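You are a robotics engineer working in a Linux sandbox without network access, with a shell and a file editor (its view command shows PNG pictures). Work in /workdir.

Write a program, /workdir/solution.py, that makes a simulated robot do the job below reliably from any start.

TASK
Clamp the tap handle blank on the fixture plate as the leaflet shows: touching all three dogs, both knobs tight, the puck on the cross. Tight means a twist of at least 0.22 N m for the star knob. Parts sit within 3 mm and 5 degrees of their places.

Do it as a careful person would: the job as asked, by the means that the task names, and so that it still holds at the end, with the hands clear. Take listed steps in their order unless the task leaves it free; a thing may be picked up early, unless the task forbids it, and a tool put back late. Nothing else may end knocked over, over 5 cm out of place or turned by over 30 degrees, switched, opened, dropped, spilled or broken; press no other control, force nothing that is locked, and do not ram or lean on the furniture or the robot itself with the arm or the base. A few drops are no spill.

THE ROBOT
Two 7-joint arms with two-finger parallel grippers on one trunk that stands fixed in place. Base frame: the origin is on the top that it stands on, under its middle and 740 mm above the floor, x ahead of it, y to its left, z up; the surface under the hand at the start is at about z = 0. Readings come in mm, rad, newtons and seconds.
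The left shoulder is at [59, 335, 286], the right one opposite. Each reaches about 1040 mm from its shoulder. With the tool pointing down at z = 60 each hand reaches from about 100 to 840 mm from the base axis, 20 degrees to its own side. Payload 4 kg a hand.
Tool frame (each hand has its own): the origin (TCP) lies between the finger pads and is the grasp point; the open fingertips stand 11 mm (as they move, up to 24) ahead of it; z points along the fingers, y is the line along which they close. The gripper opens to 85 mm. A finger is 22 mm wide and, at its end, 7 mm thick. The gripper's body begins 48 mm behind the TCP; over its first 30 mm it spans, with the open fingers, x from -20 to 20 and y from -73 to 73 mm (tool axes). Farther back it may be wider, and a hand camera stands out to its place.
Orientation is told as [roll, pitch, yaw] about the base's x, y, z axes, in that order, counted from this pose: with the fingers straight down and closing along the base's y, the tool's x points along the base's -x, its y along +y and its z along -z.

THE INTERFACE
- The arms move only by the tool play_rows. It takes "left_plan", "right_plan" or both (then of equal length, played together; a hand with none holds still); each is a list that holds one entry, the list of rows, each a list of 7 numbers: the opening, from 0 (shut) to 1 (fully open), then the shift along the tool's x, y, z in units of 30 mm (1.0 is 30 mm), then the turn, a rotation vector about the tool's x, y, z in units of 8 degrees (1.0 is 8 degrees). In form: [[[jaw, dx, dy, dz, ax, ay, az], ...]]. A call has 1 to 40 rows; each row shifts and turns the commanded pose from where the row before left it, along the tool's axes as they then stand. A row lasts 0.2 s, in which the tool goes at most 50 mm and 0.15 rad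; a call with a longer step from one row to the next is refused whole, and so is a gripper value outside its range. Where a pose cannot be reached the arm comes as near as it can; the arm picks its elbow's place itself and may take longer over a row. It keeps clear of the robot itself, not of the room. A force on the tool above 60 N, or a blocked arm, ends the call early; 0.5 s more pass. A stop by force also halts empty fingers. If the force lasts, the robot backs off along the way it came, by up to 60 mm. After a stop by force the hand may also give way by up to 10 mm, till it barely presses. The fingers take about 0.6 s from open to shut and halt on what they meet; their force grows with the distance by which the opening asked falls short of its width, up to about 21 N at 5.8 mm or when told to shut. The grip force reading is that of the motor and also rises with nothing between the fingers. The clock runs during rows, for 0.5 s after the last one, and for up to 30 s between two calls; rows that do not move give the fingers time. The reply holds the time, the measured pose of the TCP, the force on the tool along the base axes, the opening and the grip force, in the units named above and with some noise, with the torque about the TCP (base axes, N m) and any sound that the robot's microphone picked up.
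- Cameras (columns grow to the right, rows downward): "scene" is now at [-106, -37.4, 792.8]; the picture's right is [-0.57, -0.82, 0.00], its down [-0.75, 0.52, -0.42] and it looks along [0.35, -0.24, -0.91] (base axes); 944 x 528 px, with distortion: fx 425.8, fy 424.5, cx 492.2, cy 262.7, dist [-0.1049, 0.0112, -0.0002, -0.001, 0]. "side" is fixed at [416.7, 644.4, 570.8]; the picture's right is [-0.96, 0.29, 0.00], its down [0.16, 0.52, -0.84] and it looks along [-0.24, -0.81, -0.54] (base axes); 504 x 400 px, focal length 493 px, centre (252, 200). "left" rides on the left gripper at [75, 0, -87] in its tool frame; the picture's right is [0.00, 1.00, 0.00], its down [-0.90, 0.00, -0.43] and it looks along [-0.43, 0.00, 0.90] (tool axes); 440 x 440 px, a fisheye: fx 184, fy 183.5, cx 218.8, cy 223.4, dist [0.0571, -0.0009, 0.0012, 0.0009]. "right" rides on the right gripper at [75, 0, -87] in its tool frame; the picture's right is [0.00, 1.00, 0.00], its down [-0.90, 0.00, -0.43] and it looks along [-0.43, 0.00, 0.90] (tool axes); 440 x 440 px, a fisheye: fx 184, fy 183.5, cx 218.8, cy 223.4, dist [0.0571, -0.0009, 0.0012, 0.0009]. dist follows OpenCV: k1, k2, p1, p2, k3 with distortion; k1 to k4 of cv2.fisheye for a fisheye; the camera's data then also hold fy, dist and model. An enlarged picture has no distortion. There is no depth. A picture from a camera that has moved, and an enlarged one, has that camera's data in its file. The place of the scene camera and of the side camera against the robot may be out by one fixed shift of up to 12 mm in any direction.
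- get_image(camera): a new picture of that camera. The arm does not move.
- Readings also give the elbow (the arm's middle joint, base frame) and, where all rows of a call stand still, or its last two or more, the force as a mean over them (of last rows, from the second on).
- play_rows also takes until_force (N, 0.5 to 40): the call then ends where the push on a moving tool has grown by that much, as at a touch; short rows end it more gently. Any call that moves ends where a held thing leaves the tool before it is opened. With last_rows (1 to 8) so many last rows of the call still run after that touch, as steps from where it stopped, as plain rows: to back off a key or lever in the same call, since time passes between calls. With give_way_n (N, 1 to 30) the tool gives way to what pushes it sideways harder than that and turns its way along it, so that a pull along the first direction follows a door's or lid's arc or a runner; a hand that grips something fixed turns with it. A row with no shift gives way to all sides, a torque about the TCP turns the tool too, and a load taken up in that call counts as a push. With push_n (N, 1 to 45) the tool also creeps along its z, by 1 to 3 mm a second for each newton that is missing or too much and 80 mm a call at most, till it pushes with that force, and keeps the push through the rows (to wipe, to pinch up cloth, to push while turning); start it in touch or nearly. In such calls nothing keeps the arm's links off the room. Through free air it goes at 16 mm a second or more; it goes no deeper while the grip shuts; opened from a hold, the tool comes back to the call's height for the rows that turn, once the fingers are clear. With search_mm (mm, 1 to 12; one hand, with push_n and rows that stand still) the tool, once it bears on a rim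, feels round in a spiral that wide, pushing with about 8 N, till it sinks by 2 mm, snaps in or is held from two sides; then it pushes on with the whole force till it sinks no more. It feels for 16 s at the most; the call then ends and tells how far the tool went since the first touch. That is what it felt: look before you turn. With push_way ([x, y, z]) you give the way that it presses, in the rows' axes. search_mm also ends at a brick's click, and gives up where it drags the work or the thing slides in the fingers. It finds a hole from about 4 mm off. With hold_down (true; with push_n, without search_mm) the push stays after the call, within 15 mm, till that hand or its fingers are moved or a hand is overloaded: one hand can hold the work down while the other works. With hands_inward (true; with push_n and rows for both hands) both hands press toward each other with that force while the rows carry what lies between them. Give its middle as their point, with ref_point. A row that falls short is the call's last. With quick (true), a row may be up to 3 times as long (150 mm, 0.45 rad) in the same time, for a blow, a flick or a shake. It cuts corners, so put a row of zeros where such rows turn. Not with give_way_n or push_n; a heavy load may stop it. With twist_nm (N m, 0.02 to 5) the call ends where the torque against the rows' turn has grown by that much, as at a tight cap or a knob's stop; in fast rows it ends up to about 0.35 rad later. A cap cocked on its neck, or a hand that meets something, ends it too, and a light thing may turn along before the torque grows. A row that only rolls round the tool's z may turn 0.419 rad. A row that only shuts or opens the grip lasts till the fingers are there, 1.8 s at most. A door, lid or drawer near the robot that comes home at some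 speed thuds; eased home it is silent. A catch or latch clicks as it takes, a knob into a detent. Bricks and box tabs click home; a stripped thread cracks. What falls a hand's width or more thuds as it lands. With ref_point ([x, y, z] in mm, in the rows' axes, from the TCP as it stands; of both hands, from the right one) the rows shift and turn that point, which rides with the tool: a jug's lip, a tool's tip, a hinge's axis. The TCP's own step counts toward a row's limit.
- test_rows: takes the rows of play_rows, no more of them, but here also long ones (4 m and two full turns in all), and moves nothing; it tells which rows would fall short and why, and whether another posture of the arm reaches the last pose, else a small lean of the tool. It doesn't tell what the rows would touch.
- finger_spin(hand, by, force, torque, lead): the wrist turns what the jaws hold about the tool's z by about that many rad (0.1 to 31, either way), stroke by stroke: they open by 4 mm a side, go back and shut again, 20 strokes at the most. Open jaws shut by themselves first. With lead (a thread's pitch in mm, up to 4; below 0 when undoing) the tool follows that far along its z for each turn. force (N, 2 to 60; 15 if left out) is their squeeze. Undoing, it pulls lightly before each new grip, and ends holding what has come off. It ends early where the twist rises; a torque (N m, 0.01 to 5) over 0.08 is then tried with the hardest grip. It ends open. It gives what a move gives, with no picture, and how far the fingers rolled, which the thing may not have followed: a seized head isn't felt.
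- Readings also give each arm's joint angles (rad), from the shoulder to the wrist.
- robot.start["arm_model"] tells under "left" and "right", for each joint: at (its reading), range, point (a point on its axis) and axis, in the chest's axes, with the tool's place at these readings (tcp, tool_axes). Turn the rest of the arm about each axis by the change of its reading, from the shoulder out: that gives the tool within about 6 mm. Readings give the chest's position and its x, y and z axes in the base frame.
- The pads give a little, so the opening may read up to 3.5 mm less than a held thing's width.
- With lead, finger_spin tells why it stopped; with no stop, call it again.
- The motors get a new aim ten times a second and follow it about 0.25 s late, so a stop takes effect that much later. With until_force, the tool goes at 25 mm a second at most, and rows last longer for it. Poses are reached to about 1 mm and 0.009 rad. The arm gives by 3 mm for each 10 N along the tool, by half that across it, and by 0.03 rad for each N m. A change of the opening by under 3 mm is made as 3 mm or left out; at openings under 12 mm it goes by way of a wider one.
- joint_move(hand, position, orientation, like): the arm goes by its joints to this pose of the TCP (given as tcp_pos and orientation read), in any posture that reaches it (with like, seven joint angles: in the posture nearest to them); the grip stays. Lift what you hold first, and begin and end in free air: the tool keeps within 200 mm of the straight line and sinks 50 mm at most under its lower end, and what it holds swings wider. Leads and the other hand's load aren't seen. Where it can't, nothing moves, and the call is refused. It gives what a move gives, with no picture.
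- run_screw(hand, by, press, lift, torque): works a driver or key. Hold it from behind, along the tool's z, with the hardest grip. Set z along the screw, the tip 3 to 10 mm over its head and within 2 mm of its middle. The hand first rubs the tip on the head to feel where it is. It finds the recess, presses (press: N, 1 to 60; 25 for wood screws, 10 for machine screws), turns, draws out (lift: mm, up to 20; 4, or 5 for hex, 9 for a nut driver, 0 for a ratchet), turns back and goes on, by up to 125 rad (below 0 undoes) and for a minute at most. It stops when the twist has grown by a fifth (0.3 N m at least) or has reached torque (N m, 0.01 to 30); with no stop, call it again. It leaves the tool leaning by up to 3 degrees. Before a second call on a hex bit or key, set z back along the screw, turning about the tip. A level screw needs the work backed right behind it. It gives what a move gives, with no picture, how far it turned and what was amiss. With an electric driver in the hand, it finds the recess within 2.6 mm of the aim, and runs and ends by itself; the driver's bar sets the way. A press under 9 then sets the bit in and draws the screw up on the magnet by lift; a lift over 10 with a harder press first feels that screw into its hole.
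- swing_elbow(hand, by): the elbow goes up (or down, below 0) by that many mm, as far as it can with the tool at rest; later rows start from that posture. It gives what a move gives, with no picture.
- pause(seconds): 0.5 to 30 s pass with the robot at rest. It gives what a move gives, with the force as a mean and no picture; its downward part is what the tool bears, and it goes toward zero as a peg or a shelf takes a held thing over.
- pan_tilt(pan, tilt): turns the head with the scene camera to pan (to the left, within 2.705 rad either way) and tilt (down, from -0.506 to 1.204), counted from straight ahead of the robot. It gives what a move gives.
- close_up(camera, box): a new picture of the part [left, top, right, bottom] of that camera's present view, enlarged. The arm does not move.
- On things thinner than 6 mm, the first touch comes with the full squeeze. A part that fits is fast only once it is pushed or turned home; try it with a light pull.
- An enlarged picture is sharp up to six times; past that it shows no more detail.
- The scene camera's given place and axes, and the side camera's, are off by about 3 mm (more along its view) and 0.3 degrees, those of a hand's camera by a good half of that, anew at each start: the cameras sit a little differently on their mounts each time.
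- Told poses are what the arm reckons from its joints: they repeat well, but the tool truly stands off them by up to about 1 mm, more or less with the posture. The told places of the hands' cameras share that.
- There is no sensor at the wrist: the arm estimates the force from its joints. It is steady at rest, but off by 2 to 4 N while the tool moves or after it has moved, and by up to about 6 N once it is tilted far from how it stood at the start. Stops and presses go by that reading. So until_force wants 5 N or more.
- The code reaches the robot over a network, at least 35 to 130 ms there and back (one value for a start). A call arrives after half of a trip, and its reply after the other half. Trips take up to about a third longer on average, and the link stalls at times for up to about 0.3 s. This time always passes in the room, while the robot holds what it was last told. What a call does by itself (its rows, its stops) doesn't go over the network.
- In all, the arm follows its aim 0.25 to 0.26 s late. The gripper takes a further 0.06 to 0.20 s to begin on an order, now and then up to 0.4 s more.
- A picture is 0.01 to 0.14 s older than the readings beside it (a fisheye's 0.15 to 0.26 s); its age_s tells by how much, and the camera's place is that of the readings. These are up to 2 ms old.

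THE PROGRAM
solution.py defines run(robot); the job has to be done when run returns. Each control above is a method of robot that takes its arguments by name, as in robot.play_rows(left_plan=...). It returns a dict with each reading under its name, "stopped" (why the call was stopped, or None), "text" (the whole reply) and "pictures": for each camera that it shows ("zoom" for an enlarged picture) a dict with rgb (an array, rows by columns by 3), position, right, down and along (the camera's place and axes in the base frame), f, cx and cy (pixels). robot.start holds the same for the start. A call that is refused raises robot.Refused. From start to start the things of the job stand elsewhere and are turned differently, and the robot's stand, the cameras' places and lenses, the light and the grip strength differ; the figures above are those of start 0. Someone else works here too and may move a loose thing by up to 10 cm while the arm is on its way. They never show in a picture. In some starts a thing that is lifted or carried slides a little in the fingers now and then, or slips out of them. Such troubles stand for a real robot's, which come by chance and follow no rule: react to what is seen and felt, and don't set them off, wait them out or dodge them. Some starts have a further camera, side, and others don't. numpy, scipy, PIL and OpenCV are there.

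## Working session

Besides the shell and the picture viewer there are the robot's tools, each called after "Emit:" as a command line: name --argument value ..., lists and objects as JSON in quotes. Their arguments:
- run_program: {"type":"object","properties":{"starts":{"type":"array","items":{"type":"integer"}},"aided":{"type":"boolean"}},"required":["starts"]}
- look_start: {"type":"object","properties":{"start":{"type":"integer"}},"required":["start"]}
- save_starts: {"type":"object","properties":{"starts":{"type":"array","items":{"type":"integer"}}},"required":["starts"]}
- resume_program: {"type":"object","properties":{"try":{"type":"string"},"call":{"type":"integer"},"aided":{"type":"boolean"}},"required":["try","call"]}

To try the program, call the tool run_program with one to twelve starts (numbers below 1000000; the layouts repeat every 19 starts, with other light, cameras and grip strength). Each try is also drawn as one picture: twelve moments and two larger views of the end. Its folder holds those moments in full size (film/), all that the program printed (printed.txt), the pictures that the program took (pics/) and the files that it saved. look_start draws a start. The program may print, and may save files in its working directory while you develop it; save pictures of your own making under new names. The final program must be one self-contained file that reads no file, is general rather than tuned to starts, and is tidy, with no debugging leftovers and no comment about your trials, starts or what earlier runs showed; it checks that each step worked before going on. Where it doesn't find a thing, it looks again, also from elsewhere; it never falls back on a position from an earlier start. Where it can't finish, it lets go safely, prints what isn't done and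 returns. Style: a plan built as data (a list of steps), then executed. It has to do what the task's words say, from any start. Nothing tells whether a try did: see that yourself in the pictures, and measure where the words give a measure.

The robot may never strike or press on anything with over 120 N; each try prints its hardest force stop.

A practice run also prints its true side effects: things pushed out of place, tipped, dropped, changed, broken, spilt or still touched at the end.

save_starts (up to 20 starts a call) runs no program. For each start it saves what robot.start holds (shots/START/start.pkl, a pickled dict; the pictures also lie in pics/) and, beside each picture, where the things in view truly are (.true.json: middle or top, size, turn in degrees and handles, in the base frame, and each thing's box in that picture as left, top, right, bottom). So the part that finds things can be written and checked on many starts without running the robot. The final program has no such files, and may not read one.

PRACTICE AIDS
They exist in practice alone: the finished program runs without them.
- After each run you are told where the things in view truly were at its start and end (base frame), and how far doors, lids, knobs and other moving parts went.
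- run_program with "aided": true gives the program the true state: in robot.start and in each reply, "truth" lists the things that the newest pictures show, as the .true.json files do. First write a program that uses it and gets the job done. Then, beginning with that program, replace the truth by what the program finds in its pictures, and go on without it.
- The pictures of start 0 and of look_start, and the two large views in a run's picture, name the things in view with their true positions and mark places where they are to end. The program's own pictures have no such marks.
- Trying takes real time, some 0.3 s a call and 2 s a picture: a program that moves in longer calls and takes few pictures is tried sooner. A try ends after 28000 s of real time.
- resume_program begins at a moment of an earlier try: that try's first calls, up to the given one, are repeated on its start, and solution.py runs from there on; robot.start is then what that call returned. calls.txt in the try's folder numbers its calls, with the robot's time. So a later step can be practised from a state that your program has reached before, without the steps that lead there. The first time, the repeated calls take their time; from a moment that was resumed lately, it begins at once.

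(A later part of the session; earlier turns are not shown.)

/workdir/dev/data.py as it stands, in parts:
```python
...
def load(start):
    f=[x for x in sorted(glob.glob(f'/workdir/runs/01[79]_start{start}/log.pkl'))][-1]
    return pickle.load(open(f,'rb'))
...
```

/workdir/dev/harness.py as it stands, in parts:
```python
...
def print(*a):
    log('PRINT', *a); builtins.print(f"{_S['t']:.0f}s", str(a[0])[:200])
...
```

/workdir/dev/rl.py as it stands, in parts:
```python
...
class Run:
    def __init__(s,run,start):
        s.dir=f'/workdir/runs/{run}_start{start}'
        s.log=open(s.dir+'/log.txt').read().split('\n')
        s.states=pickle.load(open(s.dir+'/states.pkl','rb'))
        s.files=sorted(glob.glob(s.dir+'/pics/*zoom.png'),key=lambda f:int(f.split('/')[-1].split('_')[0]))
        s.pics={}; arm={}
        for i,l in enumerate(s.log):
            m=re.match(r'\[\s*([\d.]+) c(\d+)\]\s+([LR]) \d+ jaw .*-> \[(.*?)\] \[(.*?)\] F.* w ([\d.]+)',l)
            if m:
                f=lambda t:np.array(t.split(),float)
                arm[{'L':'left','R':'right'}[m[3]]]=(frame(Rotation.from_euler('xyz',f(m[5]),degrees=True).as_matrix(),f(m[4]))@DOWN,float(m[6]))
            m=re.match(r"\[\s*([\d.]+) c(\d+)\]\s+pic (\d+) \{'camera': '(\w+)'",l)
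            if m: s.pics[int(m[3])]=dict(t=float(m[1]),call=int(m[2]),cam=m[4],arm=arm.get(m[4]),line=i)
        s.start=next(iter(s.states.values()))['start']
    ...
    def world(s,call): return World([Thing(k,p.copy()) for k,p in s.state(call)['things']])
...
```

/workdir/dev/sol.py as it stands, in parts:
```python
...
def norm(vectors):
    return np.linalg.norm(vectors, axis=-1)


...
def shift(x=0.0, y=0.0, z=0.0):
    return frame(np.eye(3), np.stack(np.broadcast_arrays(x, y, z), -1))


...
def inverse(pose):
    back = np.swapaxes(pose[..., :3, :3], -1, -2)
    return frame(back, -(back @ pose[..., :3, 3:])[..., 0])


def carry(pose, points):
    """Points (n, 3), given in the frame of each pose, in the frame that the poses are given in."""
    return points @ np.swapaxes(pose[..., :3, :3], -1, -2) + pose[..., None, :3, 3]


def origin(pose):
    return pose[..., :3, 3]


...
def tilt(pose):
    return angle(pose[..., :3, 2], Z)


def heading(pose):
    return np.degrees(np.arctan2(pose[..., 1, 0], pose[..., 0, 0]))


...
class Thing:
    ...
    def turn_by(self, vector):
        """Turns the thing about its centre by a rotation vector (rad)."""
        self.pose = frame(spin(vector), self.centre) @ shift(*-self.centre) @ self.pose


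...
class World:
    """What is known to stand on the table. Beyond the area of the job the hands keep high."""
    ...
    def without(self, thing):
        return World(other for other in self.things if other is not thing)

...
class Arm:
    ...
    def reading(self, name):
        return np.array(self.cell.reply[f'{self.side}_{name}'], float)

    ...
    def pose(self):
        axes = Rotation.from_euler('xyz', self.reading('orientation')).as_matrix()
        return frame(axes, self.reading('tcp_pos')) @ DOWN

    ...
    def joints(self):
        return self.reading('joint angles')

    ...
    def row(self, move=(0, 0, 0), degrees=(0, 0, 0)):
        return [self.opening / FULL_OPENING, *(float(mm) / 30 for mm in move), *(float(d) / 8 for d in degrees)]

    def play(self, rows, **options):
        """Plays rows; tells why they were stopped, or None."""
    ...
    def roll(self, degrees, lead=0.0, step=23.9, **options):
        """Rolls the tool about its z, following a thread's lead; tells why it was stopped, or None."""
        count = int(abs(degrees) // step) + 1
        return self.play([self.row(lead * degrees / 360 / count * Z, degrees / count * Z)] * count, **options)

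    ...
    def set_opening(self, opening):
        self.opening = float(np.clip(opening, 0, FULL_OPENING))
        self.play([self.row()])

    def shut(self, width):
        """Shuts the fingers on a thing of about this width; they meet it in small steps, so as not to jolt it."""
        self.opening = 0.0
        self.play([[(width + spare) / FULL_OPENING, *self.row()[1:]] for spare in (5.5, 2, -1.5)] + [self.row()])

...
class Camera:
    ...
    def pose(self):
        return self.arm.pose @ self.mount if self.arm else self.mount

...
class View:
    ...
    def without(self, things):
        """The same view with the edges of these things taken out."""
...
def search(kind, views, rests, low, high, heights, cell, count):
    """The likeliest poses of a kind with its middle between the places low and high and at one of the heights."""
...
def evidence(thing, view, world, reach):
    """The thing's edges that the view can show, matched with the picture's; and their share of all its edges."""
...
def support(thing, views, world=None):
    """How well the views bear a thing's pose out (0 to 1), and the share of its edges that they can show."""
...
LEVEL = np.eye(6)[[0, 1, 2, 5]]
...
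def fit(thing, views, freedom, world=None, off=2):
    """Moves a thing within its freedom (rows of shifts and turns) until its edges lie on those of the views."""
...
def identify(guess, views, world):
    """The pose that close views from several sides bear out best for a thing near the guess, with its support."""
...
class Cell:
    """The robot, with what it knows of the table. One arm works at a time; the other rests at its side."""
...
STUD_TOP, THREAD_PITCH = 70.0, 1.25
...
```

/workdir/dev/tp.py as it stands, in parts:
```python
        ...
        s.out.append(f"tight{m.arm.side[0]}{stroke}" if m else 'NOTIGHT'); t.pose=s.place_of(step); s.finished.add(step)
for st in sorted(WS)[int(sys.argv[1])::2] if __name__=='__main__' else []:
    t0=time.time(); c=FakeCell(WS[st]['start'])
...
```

```bash
cd /workdir; ls -d runs/0[56]*/log.txt | tr '\n' ' '; awk '/STEP tighten/{f=1} /STEP verify/{f=0} f' runs/063_start216/log.txt | grep -E "twist|STEP|found" | sed -E 's/ j \[[^]]*\]//' | cut -c1-260 | head -50
```

```text
runs/057_start209/log.txt runs/059_start209/log.txt runs/060_start206/log.txt runs/060_start209/log.txt runs/061_start209/log.txt runs/063_start214/log.txt runs/063_start216/log.txt [ 796.2 c487] STEP tighten the knob at (-90, -20) cpu 53
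[ 807.1 c494]     R 11 jaw 0 {'twist_nm': 0.25} -> [ 200.5 -108.7  103.9] [ -0.1  -0.2 -74.1] F [ 0.1 -0.4  0. ] Tz -0.14 w 37.6 stopped in row 4 (right hand): the torque grew by the amount asked; the commanded pose is now the measured one 
[ 815.9 c497]     R 26 jaw 0 {'twist_nm': 0.4} -> [ 200.7 -108.7  103.8] [  -0.1   -0.2 -103.8] F [0.1 0.7 0.8] Tz -0.19 w 37.6  
[ 824.8 c501]     R 9 jaw 0 {'twist_nm': 0.25} -> [ 200.8 -109.1  103.5] [  0.1  -0.1 110.9] F [ 0.   0.4 -1.4] Tz -0.17 w 37.6  
[ 835.9 c505]     R 11 jaw 0 {'twist_nm': 0.25} -> [ 200.6 -109.2  102.6] [ -0.1  -0.1 110.4] F [-0.7 -2.4  5. ] Tz -0.34 w 37.6  
[ 846.8 c509]     R 11 jaw 0 {'twist_nm': 0.25} -> [ 200.3 -108.9  101. ] [ -0.1  -0.2 110.7] F [ 0.5 -2.1 -0.8] Tz -0.14 w 37.6  
[ 859.3 c513]     R 11 jaw 0 {'twist_nm': 0.25} -> [ 200.5 -108.8  100.6] [  0.   -0.1 110.7] F [-0.6 -2.8  0.3] Tz -0.28 w 37.6  
[ 870.2 c517]     R 11 jaw 0 {'twist_nm': 0.25} -> [ 200.5 -108.9   98.7] [ -0.1   0.  110.8] F [ 0.  -1.2 -0.6] Tz -0.2 w 37.6  
[ 877.8 c521]     R 11 jaw 0 {'twist_nm': 0.25} -> [ 200.3 -109.2   98.2] [ -0.4   0.2 -30.9] F [ 0.4 -1.1  0.3] Tz -0.09 w 37.6 stopped in row 2 (right hand): the torque grew by the amount asked; the commanded pose is now the measured one 
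[ 886.5 c524]     R 26 jaw 0 {'twist_nm': 0.4} -> [ 200.4 -109.1   98.1] [ -0.5   0.2 -60.4] F [-0.9 -0.7  0.9] Tz -0.17 w 37.6  
[ 893.2 c528]     R 8 jaw 0 {'twist_nm': 0.25} -> [ 200.5 -109.2   97.5] [  0.   -0.2 110.5] F [-0.8 -0.5  0.1] Tz -0.17 w 37.6  
[ 905.1 c532]     R 11 jaw 0 {'twist_nm': 0.25} -> [ 200.3 -109.1   96.3] [  0.   -0.2 110.8] F [-0.6 -0.6  0.9] Tz -0.17 w 37.6  
[ 915.8 c536]     R 11 jaw 0 {'twist_nm': 0.25} -> [ 200.2 -108.5   95.8] [ -0.1  -0.3 110.7] F [-0.3 -2.2 -0.7] Tz -0.3 w 37.6  
[ 923.8 c540]     R 11 jaw 0 {'twist_nm': 0.25} -> [ 200.6 -109.5   94.8] [ -0.6   0.1 -67.4] F [ 0.8 -0.8 -0.3] Tz -0.45 w 37.6 stopped in row 4 (right hand): the torque grew by the amount asked; the commanded pose is now the measured one 
[ 928.6 c543]     R 26 jaw 0 {'twist_nm': 0.4} -> [ 200.5 -109.3   94.8] [ -0.6   0.1 -70.2] F [-0.6 -0.1 -0.1] Tz 0.11 w 37.6 stopped in row 4 (right hand): the torque grew by the amount asked; the commanded pose is now the measured one 
[ 935.8 c549]   found knob [ 200.8 -109.    73.5] T0.0 h-70.7 err [0.8 1.  0.5] trueT0 yaw110.0 [0.57]
[ 935.8 c549] STEP tighten the knob at (90, -20) cpu 54
[ 958.9 c557]     L 8 jaw 0 {'twist_nm': 0.25} -> [ 200.  -288.9   98.8] [ 0.2 -0.1 49.6] F [-0.5  1.3  2.3] Tz 0.09 w 37.2  
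[ 967.8 c561]     L 8 jaw 0 {'twist_nm': 0.25} -> [ 200.3 -288.9   97.8] [ 0.2  0.  49.2] F [-2.2  5.7  0.8] Tz 0.09 w 37.2  
[ 978.6 c565]     L 8 jaw 0 {'twist_nm': 0.25} -> [ 200.1 -288.9   97.9] [ 0.2  0.2 49.3] F [-2.7  5.6  0.9] Tz 0.04 w 37.6  
[ 988.5 c569]     L 8 jaw 0 {'twist_nm': 0.25} -> [ 200.3 -288.8   96.4] [-0.1  0.1 49.2] F [-2.7  5.5  0.9] Tz 0.03 w 37.6  
[ 998.2 c573]     L 8 jaw 0 {'twist_nm': 0.25} -> [ 200.1 -288.9   96.4] [-0.1  0.  49.2] F [-1.7  4.6  1.9] Tz 0.06 w 37.6  
[1009.5 c577]     L 8 jaw 0 {'twist_nm': 0.25} -> [ 200.  -289.2   95. ] [-0.1  0.  49.6] F [-1.4  3.9  1.6] Tz 0.1 w 37.6  
[1018.9 c581]     L 8 jaw 0 {'twist_nm': 0.25} -> [ 200.1 -288.9   94.3] [-0.1  0.1 49.3] F [-3.   4.2  0.8] Tz 0.11 w 37.6  
[1029.0 c585]     L 8 jaw 0 {'twist_nm': 0.25} -> [ 200.1 -289.1   93.7] [-0.1  0.4 49.2] F [-2.4  4.3  0. ] Tz 0.11 w 37.6  
[1040.5 c589]     L 8 jaw 0 {'twist_nm': 0.25} -> [ 200.3 -289.    92.3] [-0.1  0.2 49.1] F [-0.9  5.5  0.1] Tz 0.06 w 37.6  
[1049.5 c593]     L 8 jaw 0 {'twist_nm': 0.25} -> [ 200.1 -289.1   91.9] [ 0.   0.3 49. ] F [-3.2  4.4  2.5] Tz 0.1 w 37.6  
[1061.4 c597]     L 8 jaw 0 {'twist_nm': 0.25} -> [ 199.7 -289.2   91.2] [-0.2  0.1 49. ] F [-1.7  3.   1.3] Tz 0.09 w 37.6  
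[1069.5 c601]     L 8 jaw 0 {'twist_nm': 0.25} -> [ 199.7 -289.6   90.8] [ -0.1   0.3 175.3] F [2.  0.4 1.2] Tz -0.21 w 37.6 stopped in row 4 (left hand): the torque grew by the amount asked; the commanded pose is now the measured one 
[1074.4 c604]     L 26 jaw 0 {'twist_nm': 0.4} -> [ 199.7 -289.6   90.8] [ -0.1   0.3 172.9] F [-2.4  0.1  2.6] Tz 0.14 w 37.6 stopped in row 4 (left hand): the torque grew by the amount asked; the commanded pose is now the measured one 
[1091.6 c611]   found knob [ 200.9 -289.1   71.8] T0.0 h172.2 err [ 0.9  0.9 -1.2] trueT0 yaw-68.0 [0.54]
```

Emit:
save_starts --starts '[230,239]'

```text
shots/230: start.pkl, pics/000_scene.true.json, pics/000_right.true.json, pics/000_left.true.json, pics/000_side.true.json
shots/239: start.pkl, pics/000_scene.true.json, pics/000_right.true.json, pics/000_left.true.json, pics/000_side.true.json
```

```bash
cd /workdir; for d in runs/*/; do [ -f $d/states.pkl ] && [ -f $d/log.txt ] && echo -n "$(basename $d):$(grep -cE 'found (dog|post)' $d/log.txt):$(ls $d/pics 2>/dev/null| grep -c zoom.png) "; done; echo; grep -A12 "INSPECT post" runs/063_start216/log.txt | grep -vE "^\[.*\]     [LR] " | cut -c1-200 | head -30; cat runs/065_start239/pics/*_zoom.json | head -c 700; cat dev/t33.py
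```

```text
027_start76:10:147 027_start78:14:190 027_start81:9:165 027_start84:11:149 027_start85:10:143 027_start90:13:489 028_start100:12:151 028_start109:5:41 028_start113:11:171 028_start95:10:144 028_start97:19:112 028_start98:11:154 036_start100:5:39 036_start109:5:39 036_start124:5:39 036_start132:5:41 036_start97:5:39 036_start98:5:39 037_start100:12:152 037_start109:13:162 037_start97:20:111 037_start98:11:198 038_start116:14:110 038_start97:12:168 039_start105:11:331 039_start128:14:169 039_start135:20:112 039_start151:13:220 040_start105:11:156 040_start135:17:106 043_start135:2:62 059_start209:5:476 060_start206:10:143 060_start209:10:146 061_start209:0:53 063_start214:12:148 063_start216:12:152 
[ 132.7 c66]  INSPECT post [343.6 -63.4  26.6] T95.0 h90.0 {}
[ 139.2 c68]    pic 35 {'camera': 'right', 'box': [172, 151, 265, 245]}
[ 141.8 c70]    pic 36 {'camera': 'right', 'box': [214, 173, 303, 263]}
[ 141.8 c70]   identify 0.72 post [352.9 -64.8  10.9] T90.0 h-6.0
[ 141.8 c70]   found post [352.9 -64.8  11. ] T90.0 h-6.0 err [-0.1  0.2 -0. ] trueT90 yaw174.0 [0.11]
[ 141.8 c70]  INSPECT post [152.  219.8  26.6] T95.0 h-90.0 {}
[ 145.4 c72]    pic 37 {'camera': 'right', 'box': [174, 182, 262, 271]}
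[ 148.8 c74]    pic 38 {'camera': 'right', 'box': [172, 151, 265, 245]}
[ 148.8 c74]   identify 0.53 post [155.8 220.7  15. ] T101.0 h-106.7
[ 148.8 c74]   found post [155.8 220.7  14.9] T101.0 h-106.7 err [-0.2 -0.3 -0.1] trueT100 yaw33.0 [0.1]
[ 148.8 c74] STEP put the dog at (-135, 25) cpu 27
[ 148.8 c74]  PICK right dog [358.5 166.9  30.9] T0.0 h-1.2 cost 2.7 width 16 lean 15 15 to [245.3 -64.   18. ]
[ 154.5 c76]    SWING {'hand': 'right', 'by': 53.97384141016113} [ 0.9  1.1 -0.3  0.7  0.3  1.6 -0.1] [287.9 -28.9 473. ] [368.9 185.7 117.9] None
[ 154.5 c77]    pic 39 {'camera': 'right', 'box': [172, 171, 267, 266]}
[ 154.5 c77]  REVIEW dog moved [0.3 0.7 0. ] err [0.8 0.7 0.9] trueT0 yaw85.0 [0.0, 0.0, 0.0, 0.0, 0.0, 0.54, 0.0, 0.0, 0.0, 0.32, 0.0, 0.0] lost []
--
[ 510.2 c312]  INSPECT post [ 170.3 -222.    29.7] T89.7 h-141.0 {'expected': np.False_}
[ 511.3 c314]    pic 88 {'camera': 'left', 'box': [172, 150, 266, 245]}
[ 513.3 c316]    pic 89 {'camera': 'left', 'box': [242, 145, 333, 240]}
[ 513.3 c316]   identify 0.89 post [ 170.9 -222.    28.8] T90.0 h-89.7
[ 513.3 c316]   found post [ 170.9 -222.    28.8] T90.0 h-89.7 err [-0.1 -0.  -0.2] trueT90 yaw-90.0 [0.79]
[ 513.3 c316] STEP put the post at (-90, -65) cpu 38
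[ 513.3 c316]  PICK left post [ 170.9 -222.    28.8] T90.0 h-89.7 cost 12.9 width 22 lean 45 45 to [ 154.  -109.5   18. ]
[ 517.6 c318]    pic 90 {'camera': 'left', 'box': [177, 164, 260, 247]}
[ 517.6 c318]  REVIEW post moved [-1.5  0.1  0. ] err [-1.6  0.1 -0.2] trueT90 yaw-90.0 [0.0, 0.0, 0.0, 0.0, 0.0, 0.0, 0.0, 0.0, 0.0, 0.0, 0.54, 0.56] lost []
--
[ 546.7 c334]  INSPECT post [ 154.5 -109.9   26.3] T0.0 h-0.2 {'expected': np.True_}
[ 549.4 c336]    pic 93 {'camera': 'left', 'box': [173, 151, 267, 245]}
[ 551.4 c338]    pic 94 {'camera': 'left', 'box': [200, 151, 290, 240]}
[ 551.4 c338]   found post [ 154.7 -109.2   27.3] T0.0 h-0.8 err [-0.3  0.8  0.3] trueT0 yaw34.0 [0.78]
{"position": [-100.2, -6.0, 788.7], "right": [-0.0999, -0.995, 0.0], "down": [-0.9278, 0.0931, -0.3612], "along": [0.3594, -0.0361, -0.9325], "f": 571.3, "cx": 437.5, "cy": 340.4, "age_s": 0.022}{"position": [-100.2, -6.0, 788.7], "right": [-0.0999, -0.995, 0.0], "down": [-0.9278, 0.0931, -0.3612], "along": [0.3594, -0.0361, -0.9325], "f": 1536.6, "cx": 948.4, "cy": 157.8, "age_s": 0.049}{"position": [-100.2, -6.0, 788.7], "right": [-0.0999, -0.995, 0.0], "down": [-0.9278, 0.0931, -0.3612], "along": [0.3594, -0.0361, -0.9325], "f": 1610.2, "cx": 282.5, "cy": 218.1, "age_s": 0.045}{"position": [-100.2, -6.0, 788.7], "right": [-0.0999, -0.995, 0.0], "down": [-0.9278, 0.0931, -0.3612], "along":import sys,glob,re,copy,types,time
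sys.path.insert(0,'/workdir/dev')
from rl import *
rng=np.random.default_rng(0)
for run,start in (('060','206'),('060','209'),('043','135'),('040','105')):
    R=Run(run,start); ns=[]
    for i,l in enumerate(R.log):
        if re.search(r'LOCATE (blank|strip)',l): ns.append(int(l.split('pic')[-1]))
    for n in ns[::2]:
        v=R.view(n); out=[]
        for d in ((0,0,0),(45,0,0),(0,45,0),(60,-40,12),(-80,50,-20)):
            w=R.world(R.pics[n]['call']); true=w.plate.pose.copy()
            ch=true@shift(d[0],d[1])@turn(Z,float(d[2]))@inverse(true)
            for t in w.things:
                q=origin(inverse(true)@t.pose)
                if abs(q[0])<160 and abs(q[1])<90: t.pose=ch@t.pose
            s=Scout(types.SimpleNamespace(world=w)); s.hand_view=lambda *a:[v]
            t0=time.time(); s.check_plate(); out.append(round(float(apart(w.plate.pose,true)[0]),1))
        print(run,start,n,out,round(time.time()-t0,1))
```

```bash
cd /workdir/dev; cat > t40.py <<'E'
import sys,glob,re,copy,types,time,os
sys.path.insert(0,'/workdir/dev')
from rl import *
def pin(peg,views,world,reach=None):
    qs=[]
    for view in views:
        points,_,_,q,_=evidence(peg,view,world,reach or 0.25+0.7*norm(peg.centre-view.eye)/view.focal)
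        qs.append(q[carry(inverse(peg.pose),points)[:,2]<-1])
    return np.concatenate(qs)
def rev(t):
    r=copy.copy(t); r.turn_by(np.pi*t.pose[:3,0]); return r
if __name__=='__main__':
  out=[]
  for d in sorted(glob.glob('/workdir/runs/0*/'),reverse=True):
    if not(os.path.exists(d+'states.pkl') and os.path.exists(d+'log.txt')): continue
    run,start=d.split('/')[-2].split('_start')
    if run in('036','061','043'): continue
    try: R=Run(run,start)
    except Exception as e: print(d,e); continue
    ps=[]
    for l in R.log:
        if 'INSPECT' in l: ps=[]
        m=re.search(r"\]\s+pic (\d+) ",l)
        if m: ps.append(int(m[1]))
        m=re.search(r'c(\d+)\]\s+found (dog|post) \[(.*?)\] T([\d.]+) .*trueT(\d+)',l)
        if m and len(ps)==2:
          try:
            kind=m[2]; mid=np.array(m[3].split(),float)
            w=R.world(int(m[1])); w=World(t for t in w.things if not(t.kind==kind and (norm(t.centre-mid)<25 or R.pics[ps[0]]['t']>200 and t.pose[2,3]!=18 and False)))
            views=[R.view(n) for n in ps]
            if float(m[4])<0.5: t=fit(Thing(kind,shift(*mid)@shift(z=-dict(dog=4.25,post=9.25)[kind])),views,LEVEL,w)
            else: t=identify(Thing(kind,shift(*mid)@shift(z=-dict(dog=11,post=16)[kind])),[v.without(w.things) for v in views],w)[1]
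            a,b=pin(t,views,w),pin(rev(t),views,w); a2,b2=pin(t,views,w,0.7),pin(rev(t),views,w,0.7)
            f=lambda q:f'{len(q):3d} {q.mean() if len(q) else 0:.2f}'
            print(run,start,ps,kind,'T',round(float(tilt(t.pose))),'true',m[5],'sup %.2f %.2f'%(support(t,views,w)[0],support(rev(t),views,w)[0]),'| pin',f(a),'| rev',f(b),'||',f(a2),f(b2),flush=True)
            out.append((run,start,ps,kind,t.pose,int(m[5]),a,b,a2,b2)); pickle.dump(out,open('/tmp/pins.pkl','wb'))
          except Exception as e: print(run,start,ps,repr(e))
E
OMP_NUM_THREADS=1 nohup python t40.py > /tmp/t40.txt 2>&1 &
cat > /workdir/dev/probe_tight.py <<'E'

import pickle, builtins
np.set_printoptions(precision=1, suppress=True, linewidth=220)
def run(robot):
    import types
    now=robot.start; start=pickle.load(open('/workdir/shots/230/start.pkl','rb'))
    cell=Cell(types.SimpleNamespace(start=start)); cell.robot=robot; cell.reply=now
    arm=min(cell.arms,key=lambda a:origin(a.pose)[2]); arm.opening=0.
    def say(tag):
        r=cell.reply; k=[(x['centre'],x['yaw']) for x in r.get('truth') or [] if x['name']=='star knob' and x['centre'][1]>-100]
        builtins.print(tag,'z%.1f yaw%.1f'%(origin(arm.pose)[2],heading(arm.pose)),'F',arm.reading('wrist_force'),'Tz',r[arm.side+'_ft_torque'][2],'w',arm.width,'j7 %.2f'%arm.joints[6],(r['stopped'] or '')[8:18],(r['stopped'] or '').split(':')[-1][:0],[b for a,b in r.items() if 'sound' in a] or '',k,flush=True)
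    def regrip(): arm.set_opening(50.5); arm.shut(37.5)
    def test(deg):
        regrip(); say(' shut')
        arm.play([arm.row(degrees=deg/2*Z)]*2+[arm.row()]*3); say(' turned%d'%deg)
        arm.set_opening(50.5); say(' open')
        arm.shut(37.5)
    builtins.print(arm.side,np.degrees(arm.reading('orientation')),arm.joints); say('start')
    for _ in range(2):
        arm.roll(30,THREAD_PITCH,step=1.2,twist_nm=0.4); say('slow'); regrip()
    test(2); test(3)
    for i in range(10):
        arm.set_opening(50.5); arm.roll(-120 if i==0 else -60*((first-heading(arm.pose)+35)%360//60)); arm.shut(37.5)
        if i==0: first=heading(arm.pose)
        st=arm.roll(180,THREAD_PITCH,twist_nm=0.25); say('fast')
        if st:
            regrip(); st=arm.roll(30,THREAD_PITCH,step=1.2,twist_nm=0.4); say('slow')
            if st:
                regrip(); st=arm.roll(30,THREAD_PITCH,step=1.2,twist_nm=0.4); say('slow')
                if st: break
            elif i%2: test(2)
    for d in (1,2,2,3,4): test(d)
E
cd /workdir; cat dev/sol.py dev/probe_tight.py > solution.py; sleep 20; cat /tmp/t40.txt
```

```text
063 216 [25, 26] dog T 0 true 0 sup 0.54 0.35 | pin  26 0.23 | rev  78 0.03 ||  26 0.28  78 0.04
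063 216 [27, 28] dog T 0 true 0 sup 0.53 0.37 | pin  24 0.23 | rev  76 0.05 ||  24 0.26  76 0.08
063 216 [29, 30] dog T 0 true 0 sup 0.63 0.35 | pin  24 0.32 | rev  76 0.02 ||  24 0.39  76 0.04
063 216 [35, 36] post T 90 true 90 sup 0.64 0.47 | pin  63 0.58 | rev  77 0.02 ||  63 0.63  77 0.03
063 216 [37, 38] post T 101 true 100 sup 0.56 0.49 | pin  76 0.41 | rev  60 0.15 ||  76 0.45  60 0.19
063 216 [42, 43] dog T 0 true 0 sup 0.65 0.39 | pin   0 0.00 | rev  74 0.02 ||   0 0.00  74 0.06
063 216 [47, 48] dog T 0 true 0 sup 0.63 0.35 | pin   0 0.00 | rev  77 0.05 ||   0 0.00  77 0.07
063 216 [52, 53] dog T 0 true 0 sup 0.61 0.35 | pin   0 0.00 | rev  82 0.03 ||   0 0.00  82 0.04
063 216 [88, 89] post T 90 true 90 sup 0.79 0.56 | pin  63 0.80 | rev  78 0.01 ||  63 0.83  78 0.02
063 216 [93, 94] post T 0 true 0 sup 0.78 0.53 | pin   0 0.00 | rev  76 0.04 ||   0 0.00  76 0.08
063 216 [98, 99] post T 90 true 90 sup 0.77 0.63 | pin  77 0.64 | rev  63 0.01 ||  77 0.71  63 0.02
063 216 [103, 104] post T 0 true 0 sup 0.72 0.46 | pin   0 0.00 | rev  81 0.04 ||   0 0.00  81 0.08
063 214 [25, 26] dog T 90 true 90 sup 0.61 0.37 | pin  66 0.65 | rev  88 0.02 ||  66 0.71  88 0.03
063 214 [27, 28] dog T 0 true 0 sup 0.63 0.40 | pin  25 0.28 | rev  76 0.02 ||  25 0.31  76 0.03
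063 214 [29, 30] dog T 0 true 0 sup 0.68 0.44 | pin  31 0.34 | rev  81 0.03 ||  31 0.38  81 0.05
063 214 [35, 36] post T 0 true 0 sup 0.72 0.49 | pin  13 0.28 | rev  78 0.06 ||  13 0.37  78 0.10
063 214 [37, 38] post T 100 true 100 sup 0.58 0.47 | pin  88 0.42 | rev  56 0.05 ||  88 0.50  56 0.08
063 214 [42, 43] dog T 0 true 0 sup 0.77 0.42 | pin   0 0.00 | rev  76 0.02 ||   0 0.00  76 0.04
063 214 [47, 48] dog T 0 true 0 sup 0.78 0.45 | pin   0 0.00 | rev  76 0.05 ||   0 0.00  76 0.07
063 214 [52, 53] dog T 90 true 90 sup 0.56 0.24 | pin  67 0.67 | rev  88 0.01 ||  67 0.73  88 0.02
063 214 [57, 58] dog T 0 true 0 sup 0.76 0.43 | pin   0 0.00 | rev  76 0.04 ||   0 0.00  76 0.07
063 214 [89, 90] post T 0 true 0 sup 0.82 0.53 | pin   0 0.00 | rev  76 0.08 ||   0 0.00  76 0.13
063 214 [94, 95] post T 90 true 90 sup 0.76 0.59 | pin  77 0.71 | rev  64 0.01 ||  77 0.74  64 0.02
063 214 [99, 100] post T 0 true 0 sup 0.81 0.54 | pin   0 0.00 | rev  74 0.03 ||   0 0.00  74 0.08
060 209 [25, 26] dog T 0 true 0 sup 0.62 0.37 | pin  29 0.41 | rev  81 0.02 ||  29 0.45  81 0.03
060 209 [27, 28] dog T 0 true 0 sup 0.53 0.32 | pin  27 0.26 | rev  76 0.02 ||  27 0.33  76 0.03
060 209 [29, 30] dog T 0 true 0 sup 0.66 0.43 | pin  24 0.46 | rev  76 0.02 ||  24 0.49  76 0.04
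060 209 [35, 36] post T 0 true 0 sup 0.60 0.40 | pin  13 0.17 | rev  76 0.09 ||  13 0.23  76 0.12
060 209 [37, 38] post T 90 true 90 sup 0.55 0.40 | pin  64 0.55 | rev  86 0.04 ||  64 0.59  86 0.06
060 209 [42, 43] dog T 0 true 0 sup 0.74 0.44 | pin   0 0.00 | rev  75 0.04 ||   0 0.00  75 0.06
060 209 [47, 48] dog T 0 true 0 sup 0.69 0.39 | pin   0 0.00 | rev  82 0.03 ||   0 0.00  82 0.06
060 209 [52, 53] dog T 0 true 0 sup 0.69 0.41 | pin   0 0.00 | rev  76 0.05 ||   0 0.00  76 0.07
060 209 [80, 81] post T 0 true 0 sup 0.69 0.47 | pin   0 0.00 | rev  74 0.06 ||   0 0.00  74 0.09
060 209 [85, 86] post T 0 true 0 sup 0.72 0.47 | pin   0 0.00 | rev  82 0.03 ||   0 0.00  82 0.05
060 206 [25, 26] dog T 0 true 0 sup 0.64 0.41 | pin  30 0.29 | rev  79 0.04 ||  30 0.45  79 0.07
060 206 [27, 28] dog T 0 true 0 sup 0.64 0.41 | pin  27 0.25 | rev  79 0.05 ||  27 0.34  79 0.07
060 206 [29, 30] dog T 0 true 0 sup 0.65 0.40 | pin  24 0.29 | rev  77 0.03 ||  24 0.33  77 0.06
060 206 [35, 36] post T 0 true 0 sup 0.74 0.50 | pin   0 0.00 | rev  74 0.11 ||   0 0.00  74 0.15
060 206 [37, 38] post T 0 true 0 sup 0.69 0.45 | pin  13 0.24 | rev  76 0.09 ||  13 0.30  76 0.11
060 206 [42, 43] dog T 0 true 0 sup 0.69 0.40 | pin   0 0.00 | rev  75 0.04 ||   0 0.00  75 0.06
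060 206 [47, 48] dog T 0 true 0 sup 0.72 0.39 | pin   0 0.00 | rev  75 0.02 ||   0 0.00  75 0.05
060 206 [52, 53] dog T 0 true 0 sup 0.72 0.40 | pin   0 0.00 | rev  81 0.02 ||   0 0.00  81 0.03
060 206 [80, 81] post T 0 true 0 sup 0.77 0.49 | pin   0 0.00 | rev  81 0.05 ||   0 0.00  81 0.07
060 206 [85, 86] post T 0 true 0 sup 0.73 0.47 | pin   0 0.00 | rev  80 0.03 ||   0 0.00  80 0.06
059 209 [142, 143] KeyError('pictures')
059 209 [144, 145] KeyError('pictures')
059 209 [422, 423] KeyError('pictures')
059 209 [426, 427] KeyError('pictures')
059 209 [452, 453] KeyError('pictures')
040 135 [25, 26] dog T 0 true 0 sup 0.59 0.35 | pin  30 0.30 | rev  77 0.05 ||  30 0.36  77 0.09
040 135 [27, 28] dog T 0 true 0 sup 0.48 0.32 | pin  28 0.12 | rev  79 0.05 ||  28 0.18  79 0.08
040 135 [29, 30] dog T 0 true 0 sup 0.58 0.36 | pin  27 0.17 | rev  77 0.04 ||  27 0.24  77 0.06
040 135 [35, 36] post T 0 true 0 sup 0.65 0.45 | pin  14 0.08 | rev  78 0.04 ||  14 0.15  78 0.08
040 135 [37, 38] post T 90 true 90 sup 0.58 0.42 | pin  61 0.53 | rev  78 0.03 ||  61 0.60  78 0.04
040 135 [42, 43] dog T 0 true 0 sup 0.53 0.35 | pin   0 0.00 | rev  75 0.06 ||   0 0.00  75 0.10
040 135 [47, 48] dog T 0 true 0 sup 0.74 0.45 | pin   0 0.00 | rev  76 0.08 ||   0 0.00  76 0.10
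040 135 [52, 53] dog T 0 true 0 sup 0.75 0.43 | pin   0 0.00 | rev  77 0.07 ||   0 0.00  77 0.11
040 135 [80, 81] post T 0 true 0 sup 0.74 0.49 | pin   0 0.00 | rev  78 0.11 ||   0 0.00  78 0.14
040 135 [84, 85] post T 90 true 90 sup 0.56 0.45 | pin  77 0.48 | rev  59 0.03 ||  77 0.57  59 0.05
040 135 [90, 91] post T 90 true 90 sup 0.61 0.52 | pin  78 0.45 | rev  61 0.01 ||  78 0.52  61 0.02
040 135 [93, 94] post T 90 true 90 sup 0.69 0.50 | pin  52 0.48 | rev  87 0.04 ||  52 0.54  87 0.07
040 135 [95, 96] post T 90 true 90 sup 0.68 0.48 | pin  55 0.52 | rev  88 0.02 ||  55 0.57  88 0.04
040 135 [97, 98] post T 90 true 90 sup 0.68 0.48 | pin  54 0.52 | rev  87 0.03 ||  54 0.56  87 0.05
040 135 [99, 100] post T 90 true 90 sup 0.70 0.48 | pin  55 0.55 | rev  88 0.03 ||  55 0.60  88 0.04
040 135 [101, 102] post T 90 true 90 sup 0.69 0.49 | pin  53 0.52 | rev  87 0.02 ||  53 0.56  87 0.04
040 135 [103, 104] post T 90 true 90 sup 0.59 0.42 | pin  53 0.48 | rev  86 0.03 ||  53 0.56  86 0.04
040 105 [25, 26] dog T 0 true 0 sup 0.55 0.32 | pin  26 0.29 | rev  80 0.05 ||  26 0.32  80 0.07
040 105 [27, 28] dog T 0 true 0 sup 0.60 0.36 | pin  28 0.26 | rev  79 0.03 ||  28 0.31  79 0.04
040 105 [29, 30] dog T 0 true 0 sup 0.59 0.33 | pin  27 0.36 | rev  79 0.02 ||  27 0.42  79 0.04
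040 105 [35, 36] post T 90 true 90 sup 0.46 0.36 | pin  66 0.38 | rev  77 0.05 ||  66 0.46  77 0.07
040 105 [37, 38] post T 0 true 0 sup 0.68 0.44 | pin   0 0.00 | rev  76 0.06 ||   0 0.00  76 0.10
040 105 [42, 43] dog T 0 true 0 sup 0.63 0.36 | pin   0 0.00 | rev  77 0.02 ||   0 0.00  77 0.04
040 105 [47, 48] dog T 0 true 0 sup 0.59 0.34 | pin   0 0.00 | rev  77 0.05 ||   0 0.00  77 0.08
040 105 [52, 53] dog T 0 true 0 sup 0.70 0.36 | pin   0 0.00 | rev  82 0.02 ||   0 0.00  82 0.04
040 105 [89, 90] post T 0 true 0 sup 0.73 0.47 | pin   0 0.00 | rev  75 0.07 ||   0 0.00  75 0.11
040 105 [94, 95] post T 90 true 90 sup 0.72 0.61 | pin  76 0.64 | rev  61 0.02 ||  76 0.66  61 0.03
040 105 [99, 100] post T 0 true 0 sup 0.75 0.50 | pin   0 0.00 | rev  77 0.07 ||   0 0.00  77 0.11
039 151 [25, 26] dog T 0 true 0 sup 0.64 0.40 | pin  27 0.51 | rev  76 0.04 ||  27 0.56  76 0.06
039 151 [27, 28] dog T 107 true 107 sup 0.64 0.48 | pin  88 0.49 | rev  58 0.01 ||  88 0.58  58 0.02
039 151 [29, 30] dog T 0 true 0 sup 0.68 0.41 | pin  19 0.25 | rev  79 0.02 ||  19 0.28  79 0.05
039 151 [35, 36] post T 0 true 0 sup 0.73 0.50 | pin  14 0.32 | rev  78 0.04 ||  14 0.37  78 0.08
```

Emit:
resume_program --try "runs/065_start230" --call 642 --aided true

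```text
start 230: the program ran to its end; ended at 1203 s after 94 calls; force stops 0; side effects: star knob is still touched; picture: runs/067_start230/film.png
truly, at the start (base frame, mm): fixture plate middle [220.0, -100.0, 35.0], turned -90.0 degrees; brass stop dog middle [284.0, 282.0, 30.0], turned 72.0 degrees; brass stop dog middle [279.0, 244.0, 30.0], turned 173.0 degrees; brass stop dog middle [269.0, 104.0, 30.0], turned -154.0 degrees; fiberboard spoil strip middle [315.0, -543.0, 26.0], turned -2.0 degrees; walnut tap handle blank middle [317.0, -456.0, 34.0], turned -2.0 degrees; touch-off puck middle [322.0, 105.0, 20.0], turned -11.0 degrees; heel post middle [90.0, 264.0, 11.0], turned -93.0 degrees; clamp bar middle [260.0, -376.0, 28.0], turned -92.0 degrees; heel post middle [271.0, 146.0, 35.0], turned -169.0 degrees; clamp bar middle [380.0, -379.0, 28.0], turned -92.0 degrees; star knob middle [364.0, 263.0, 24.0], turned -146.0 degrees; star knob middle [218.0, 136.0, 24.0], turned 83.0 degrees; fixture leaflet middle [497.0, -71.0, 133.0], turned -86.0 degrees; pin board middle [250.0, 200.0, 14.0], turned -93.0 degrees
truly, at the end (base frame, mm): fixture plate middle [220.0, -98.0, 35.0], turned -90.0 degrees; brass stop dog middle [245.0, 37.0, 23.0], turned -12.0 degrees; brass stop dog middle [291.0, -188.0, 22.0], turned -123.0 degrees; brass stop dog middle [291.0, -53.0, 22.0], turned 165.0 degrees; fiberboard spoil strip middle [255.0, -96.0, 22.0], turned 90.0 degrees; walnut tap handle blank middle [255.0, -95.0, 38.0], turned 90.0 degrees; touch-off puck middle [322.0, 105.0, 20.0], turned -11.0 degrees; heel post middle [155.0, -188.0, 27.0], turned -33.0 degrees; clamp bar middle [195.0, -8.0, 56.0], turned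 -89.0 degrees; heel post middle [155.0, -8.0, 27.0], turned -111.0 degrees; clamp bar middle [196.0, -189.0, 56.0], turned -89.0 degrees; star knob middle [200.0, -188.0, 80.0], turned 110.0 degrees; star knob middle [200.0, -8.0, 73.0], turned 154.0 degrees; pin board middle [250.0, 200.0, 14.0], turned -93.0 degrees; fixture leaflet middle [497.0, -71.0, 133.0], turned -86.0 degrees; blue towel middle [122.0, -697.0, 24.0], its own corners [[118.0, -642.0, 1.0], [-6.0, -675.0, 15.0], [117.0, -745.0, 48.0], [249.0, -610.0, 1.0]], 22% lying open
]
 open z99.9 yaw-16.2 F [0.6 1.1 1.8] Tz 0.19 w 50.4 j7 -0.28    [([200.0, -8.0, 74.0], 104.0)]
fast z99.3 yaw-136.6 F [-1.4  4.6  0.5] Tz 0.09 w 37.6 j7 0.37    [([200.0, -8.0, 74.0], -76.0)]
fast z99.0 yaw-6.2 F [-2.   0.  -0.1] Tz 0.14 w 37.6 j7 -0.62 in row 3 (   [([200.0, -8.0, 74.0], -126.0)]
slow z99.0 yaw-35.7 F [0.1 1.6 0.5] Tz 0.34 w 37.6 j7 -0.21    [([200.0, -8.0, 73.0], -156.0)]
 shut z99.1 yaw-36.1 F [-1.3  1.1  0.4] Tz 0.12 w 37.6 j7 -0.22    [([200.0, -8.0, 73.0], -156.0)]
 turned2 z99.1 yaw-37.9 F [-0.8  0.9 -0.2] Tz 0.22 w 37.6 j7 -0.20    [([200.0, -8.0, 73.0], -158.0)]
 open z99.0 yaw-37.9 F [-0.9  0.8 -0.3] Tz 0.15 w 50.4 j7 -0.20    [([200.0, -8.0, 73.0], -158.0)]
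fast z99.5 yaw-5.9 F [-0.3 -3.5  0.9] Tz -0.06 w 37.6 j7 -0.44 in row 3 (   [([200.0, -8.0, 73.0], 174.0)]
slow z99.4 yaw-10.3 F [-1.5 -1.2  1.2] Tz 0.06 w 37.6 j7 -0.38 in row 6 (   [([200.0, -8.0, 73.0], 169.0)]
slow z99.5 yaw-16.9 F [-0.3 -1.4 -0.1] Tz -0.05 w 37.6 j7 -0.29 in row 8 (   [([200.0, -8.0, 73.0], 163.0)]
 shut z99.5 yaw-16.3 F [-0.7  0.4  0.5] Tz 0.19 w 37.6 j7 -0.30    [([200.0, -8.0, 73.0], 163.0)]
 turned1 z99.5 yaw-17.0 F [-1.  -0.2  0.6] Tz 0.39 w 37.6 j7 -0.29    [([200.0, -8.0, 73.0], 162.0)]
 open z99.5 yaw-17.5 F [-0.9  0.4 -0.2] Tz 0.14 w 50.4 j7 -0.28    [([200.0, -8.0, 73.0], 162.0)]
 shut z99.7 yaw-17.5 F [-1.   0.7  0.1] Tz 0.18 w 37.6 j7 -0.28    [([200.0, -8.0, 73.0], 162.0)]
 turned2 z99.7 yaw-18.8 F [-1.3  1.5  0.6] Tz 0.59 w 37.6 j7 -0.26    [([200.0, -8.0, 73.0], 161.0)]
 open z99.6 yaw-19.4 F [-0.9  1.1 -0.1] Tz 0.2 w 50.4 j7 -0.26    [([200.0, -8.0, 73.0], 161.0)]
 shut z99.8 yaw-19.3 F [-0.9  1.2  0.7] Tz 0.24 w 37.6 j7 -0.26    [([200.0, -8.0, 73.0], 161.0)]
 turned2 z99.8 yaw-21.1 F [0.2 1.9 1.2] Tz 0.62 w 37.6 j7 -0.23    [([200.0, -8.0, 73.0], 159.0)]
 open z99.8 yaw-21.6 F [-0.6  0.8  0.7] Tz 0.24 w 50.4 j7 -0.22    [([200.0, -8.0, 73.0], 159.0)]
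 shut z100.1 yaw-21.6 F [-0.9  1.6  3.7] Tz 0.28 w 37.6 j7 -0.22    [([200.0, -8.0, 73.0], 159.0)]
 turned3 z100.1 yaw-23.8 F [-1.   1.   2.8] Tz 0.7 w 37.6 j7 -0.19    [([200.0, -8.0, 73.0], 157.0)]
 open z98.9 yaw-24.4 F [-0.1  0.8  0.5] Tz 0.31 w 50.4 j7 -0.18    [([200.0, -8.0, 73.0], 157.0)]
 shut z99.3 yaw-24.4 F [-0.8  1.2  1.8] Tz 0.18 w 38.0 j7 -0.18    [([200.0, -8.0, 73.0], 157.0)]
 turned4 z99.3 yaw-27.6 F [-0.4  1.   0.2] Tz 0.76 w 38.0 j7 -0.14    [([200.0, -8.0, 73.0], 154.0)]
 open z99.2 yaw-28.2 F [-0.4  1.3 -0.2] Tz 0.32 w 50.4 j7 -0.13    [([200.0, -8.0, 73.0], 154.0)]
```

```bash
cd /workdir; head -45 runs/067_start230/printed.txt | cut -c1-150; python - <<'E'
import pickle,numpy as np
o=pickle.load(open('/tmp/pins.pkl','rb')); print(len(o))
rows=[]
for run,start,ps,kind,pose,true,a,b,a2,b2 in o:
    t=np.degrees(np.arccos(pose[2,2])); rows.append(((a2-.22).sum()-(b2-.22).sum(),run,start,ps,kind,round(t),true,len(a2),a2.mean() if len(a2) else 0,len(b2),b2.mean() if len(b2) else 0))
for r in sorted(rows)[:16]: print([round(float(x),2) if isinstance(x,(float,np.floating)) else x for x in r])
print('mismatch',[r[1:7] for r in rows if abs(r[5]-r[6])>20])
E
```

```text
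left [  0.2   0.3 160.9] [ 1.4  0.4  0.3  2.1 -0.2  0.6 -0.6]
start z101.2 yaw-19.1 F [0.4 0.8 0.6] Tz 0.13 w 37.6 j7 -0.63    [([200.0, -8.0, 76.0], -79.0)]
slow z101.1 yaw-48.8 F [-0.3  1.5  0.7] Tz 0.22 w 37.6 j7 -0.22    [([200.0, -8.0, 76.0], -109.0)]
slow z101.1 yaw-78.7 F [1.1 0.5 0.1] Tz 0.28 w 37.6 j7 0.19    [([200.0, -8.0, 76.0], -139.0)]
 shut z101.1 yaw-78.8 F [0.4 0.9 0.3] Tz 0.32 w 37.6 j7 0.19    [([200.0, -8.0, 76.0], -139.0)]
 turned2 z101.1 yaw-81.0 F [-0.3  0.9  1.5] Tz 0.31 w 37.6 j7 0.22    [([200.0, -8.0, 76.0], -141.0)]
 open z101.1 yaw-81.0 F [0.  1.7 0.9] Tz 0.35 w 50.4 j7 0.21    [([200.0, -8.0, 76.0], -141.0)]
 shut z101.2 yaw-81.0 F [-0.2  1.5  1. ] Tz 0.25 w 37.6 j7 0.22    [([200.0, -8.0, 76.0], -141.0)]
 turned3 z101.2 yaw-83.7 F [0.6 1.2 1.1] Tz 0.23 w 37.6 j7 0.26    [([200.0, -8.0, 76.0], -144.0)]
 open z101.2 yaw-84.2 F [0.1 1.  1.1] Tz 0.19 w 50.4 j7 0.26    [([200.0, -8.0, 76.0], -144.0)]
fast z101.3 yaw5.0 F [-0.5 -0.4  1.3] Tz 0.21 w 37.6 j7 -0.72 in row 3 (   [([200.0, -8.0, 76.0], -175.0)]
slow z101.2 yaw-24.5 F [-0.5 -0.3 -0.3] Tz 0.44 w 37.6 j7 -0.32    [([200.0, -8.0, 76.0], 156.0)]
fast z101.2 yaw-144.9 F [1.4 3.1 3.1] Tz 0.36 w 37.6 j7 0.53    [([200.0, -8.0, 75.0], -25.0)]
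fast z100.3 yaw-144.8 F [1.5 1.6 2.5] Tz 0.32 w 37.6 j7 0.53    [([200.0, -8.0, 75.0], 155.0)]
fast z100.0 yaw15.4 F [0.7 0.  1.1] Tz 0.35 w 37.6 j7 -0.70 in row 2 (   [([200.0, -8.0, 74.0], 135.0)]
slow z99.7 yaw-14.4 F [1.  2.2 1.1] Tz 0.3 w 37.6 j7 -0.29    [([200.0, -8.0, 74.0], 106.0)]
 shut z99.9 yaw-14.4 F [0.8 0.4 1. ] Tz 0.29 w 37.6 j7 -0.30    [([200.0, -8.0, 74.0], 106.0)]
 turned2 z99.9 yaw-16.2 F [0.5 1.1 1.8] Tz 0.23 w 37.6 j7 -0.28    [([200.0, -8.0, 74.0], 104.0)]
 open z99.9 yaw-16.2 F [0.6 1.1 1.8] Tz 0.19 w 50.4 j7 -0.28    [([200.0, -8.0, 74.0], 104.0)]
fast z99.3 yaw-136.6 F [-1.4  4.6  0.5] Tz 0.09 w 37.6 j7 0.37    [([200.0, -8.0, 74.0], -76.0)]
fast z99.0 yaw-6.2 F [-2.   0.  -0.1] Tz 0.14 w 37.6 j7 -0.62 in row 3 (   [([200.0, -8.0, 74.0], -126.0)]
slow z99.0 yaw-35.7 F [0.1 1.6 0.5] Tz 0.34 w 37.6 j7 -0.21    [([200.0, -8.0, 73.0], -156.0)]
 shut z99.1 yaw-36.1 F [-1.3  1.1  0.4] Tz 0.12 w 37.6 j7 -0.22    [([200.0, -8.0, 73.0], -156.0)]
 turned2 z99.1 yaw-37.9 F [-0.8  0.9 -0.2] Tz 0.22 w 37.6 j7 -0.20    [([200.0, -8.0, 73.0], -158.0)]
 open z99.0 yaw-37.9 F [-0.9  0.8 -0.3] Tz 0.15 w 50.4 j7 -0.20    [([200.0, -8.0, 73.0], -158.0)]
fast z99.5 yaw-5.9 F [-0.3 -3.5  0.9] Tz -0.06 w 37.6 j7 -0.44 in row 3 (   [([200.0, -8.0, 73.0], 174.0)]
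slow z99.4 yaw-10.3 F [-1.5 -1.2  1.2] Tz 0.06 w 37.6 j7 -0.38 in row 6 (   [([200.0, -8.0, 73.0], 169.0)]
slow z99.5 yaw-16.9 F [-0.3 -1.4 -0.1] Tz -0.05 w 37.6 j7 -0.29 in row 8 (   [([200.0, -8.0, 73.0], 163.0)]
 shut z99.5 yaw-16.3 F [-0.7  0.4  0.5] Tz 0.19 w 37.6 j7 -0.30    [([200.0, -8.0, 73.0], 163.0)]
 turned1 z99.5 yaw-17.0 F [-1.  -0.2  0.6] Tz 0.39 w 37.6 j7 -0.29    [([200.0, -8.0, 73.0], 162.0)]
 open z99.5 yaw-17.5 F [-0.9  0.4 -0.2] Tz 0.14 w 50.4 j7 -0.28    [([200.0, -8.0, 73.0], 162.0)]
 shut z99.7 yaw-17.5 F [-1.   0.7  0.1] Tz 0.18 w 37.6 j7 -0.28    [([200.0, -8.0, 73.0], 162.0)]
 turned2 z99.7 yaw-18.8 F [-1.3  1.5  0.6] Tz 0.59 w 37.6 j7 -0.26    [([200.0, -8.0, 73.0], 161.0)]
 open z99.6 yaw-19.4 F [-0.9  1.1 -0.1] Tz 0.2 w 50.4 j7 -0.26    [([200.0, -8.0, 73.0], 161.0)]
 shut z99.8 yaw-19.3 F [-0.9  1.2  0.7] Tz 0.24 w 37.6 j7 -0.26    [([200.0, -8.0, 73.0], 161.0)]
 turned2 z99.8 yaw-21.1 F [0.2 1.9 1.2] Tz 0.62 w 37.6 j7 -0.23    [([200.0, -8.0, 73.0], 159.0)]
 open z99.8 yaw-21.6 F [-0.6  0.8  0.7] Tz 0.24 w 50.4 j7 -0.22    [([200.0, -8.0, 73.0], 159.0)]
 shut z100.1 yaw-21.6 F [-0.9  1.6  3.7] Tz 0.28 w 37.6 j7 -0.22    [([200.0, -8.0, 73.0], 159.0)]
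 turned3 z100.1 yaw-23.8 F [-1.   1.   2.8] Tz 0.7 w 37.6 j7 -0.19    [([200.0, -8.0, 73.0], 157.0)]
 open z98.9 yaw-24.4 F [-0.1  0.8  0.5] Tz 0.31 w 50.4 j7 -0.18    [([200.0, -8.0, 73.0], 157.0)]
 shut z99.3 yaw-24.4 F [-0.8  1.2  1.8] Tz 0.18 w 38.0 j7 -0.18    [([200.0, -8.0, 73.0], 157.0)]
 turned4 z99.3 yaw-27.6 F [-0.4  1.   0.2] Tz 0.76 w 38.0 j7 -0.14    [([200.0, -8.0, 73.0], 154.0)]
 open z99.2 yaw-28.2 F [-0.4  1.3 -0.2] Tz 0.32 w 50.4 j7 -0.13    [([200.0, -8.0, 73.0], 154.0)]
347<stdin>:5: RuntimeWarning: invalid value encountered in arccos
Traceback (most recent call last):
  File "<stdin>", line 5, in <module>
ValueError: cannot convert float NaN to integer
```

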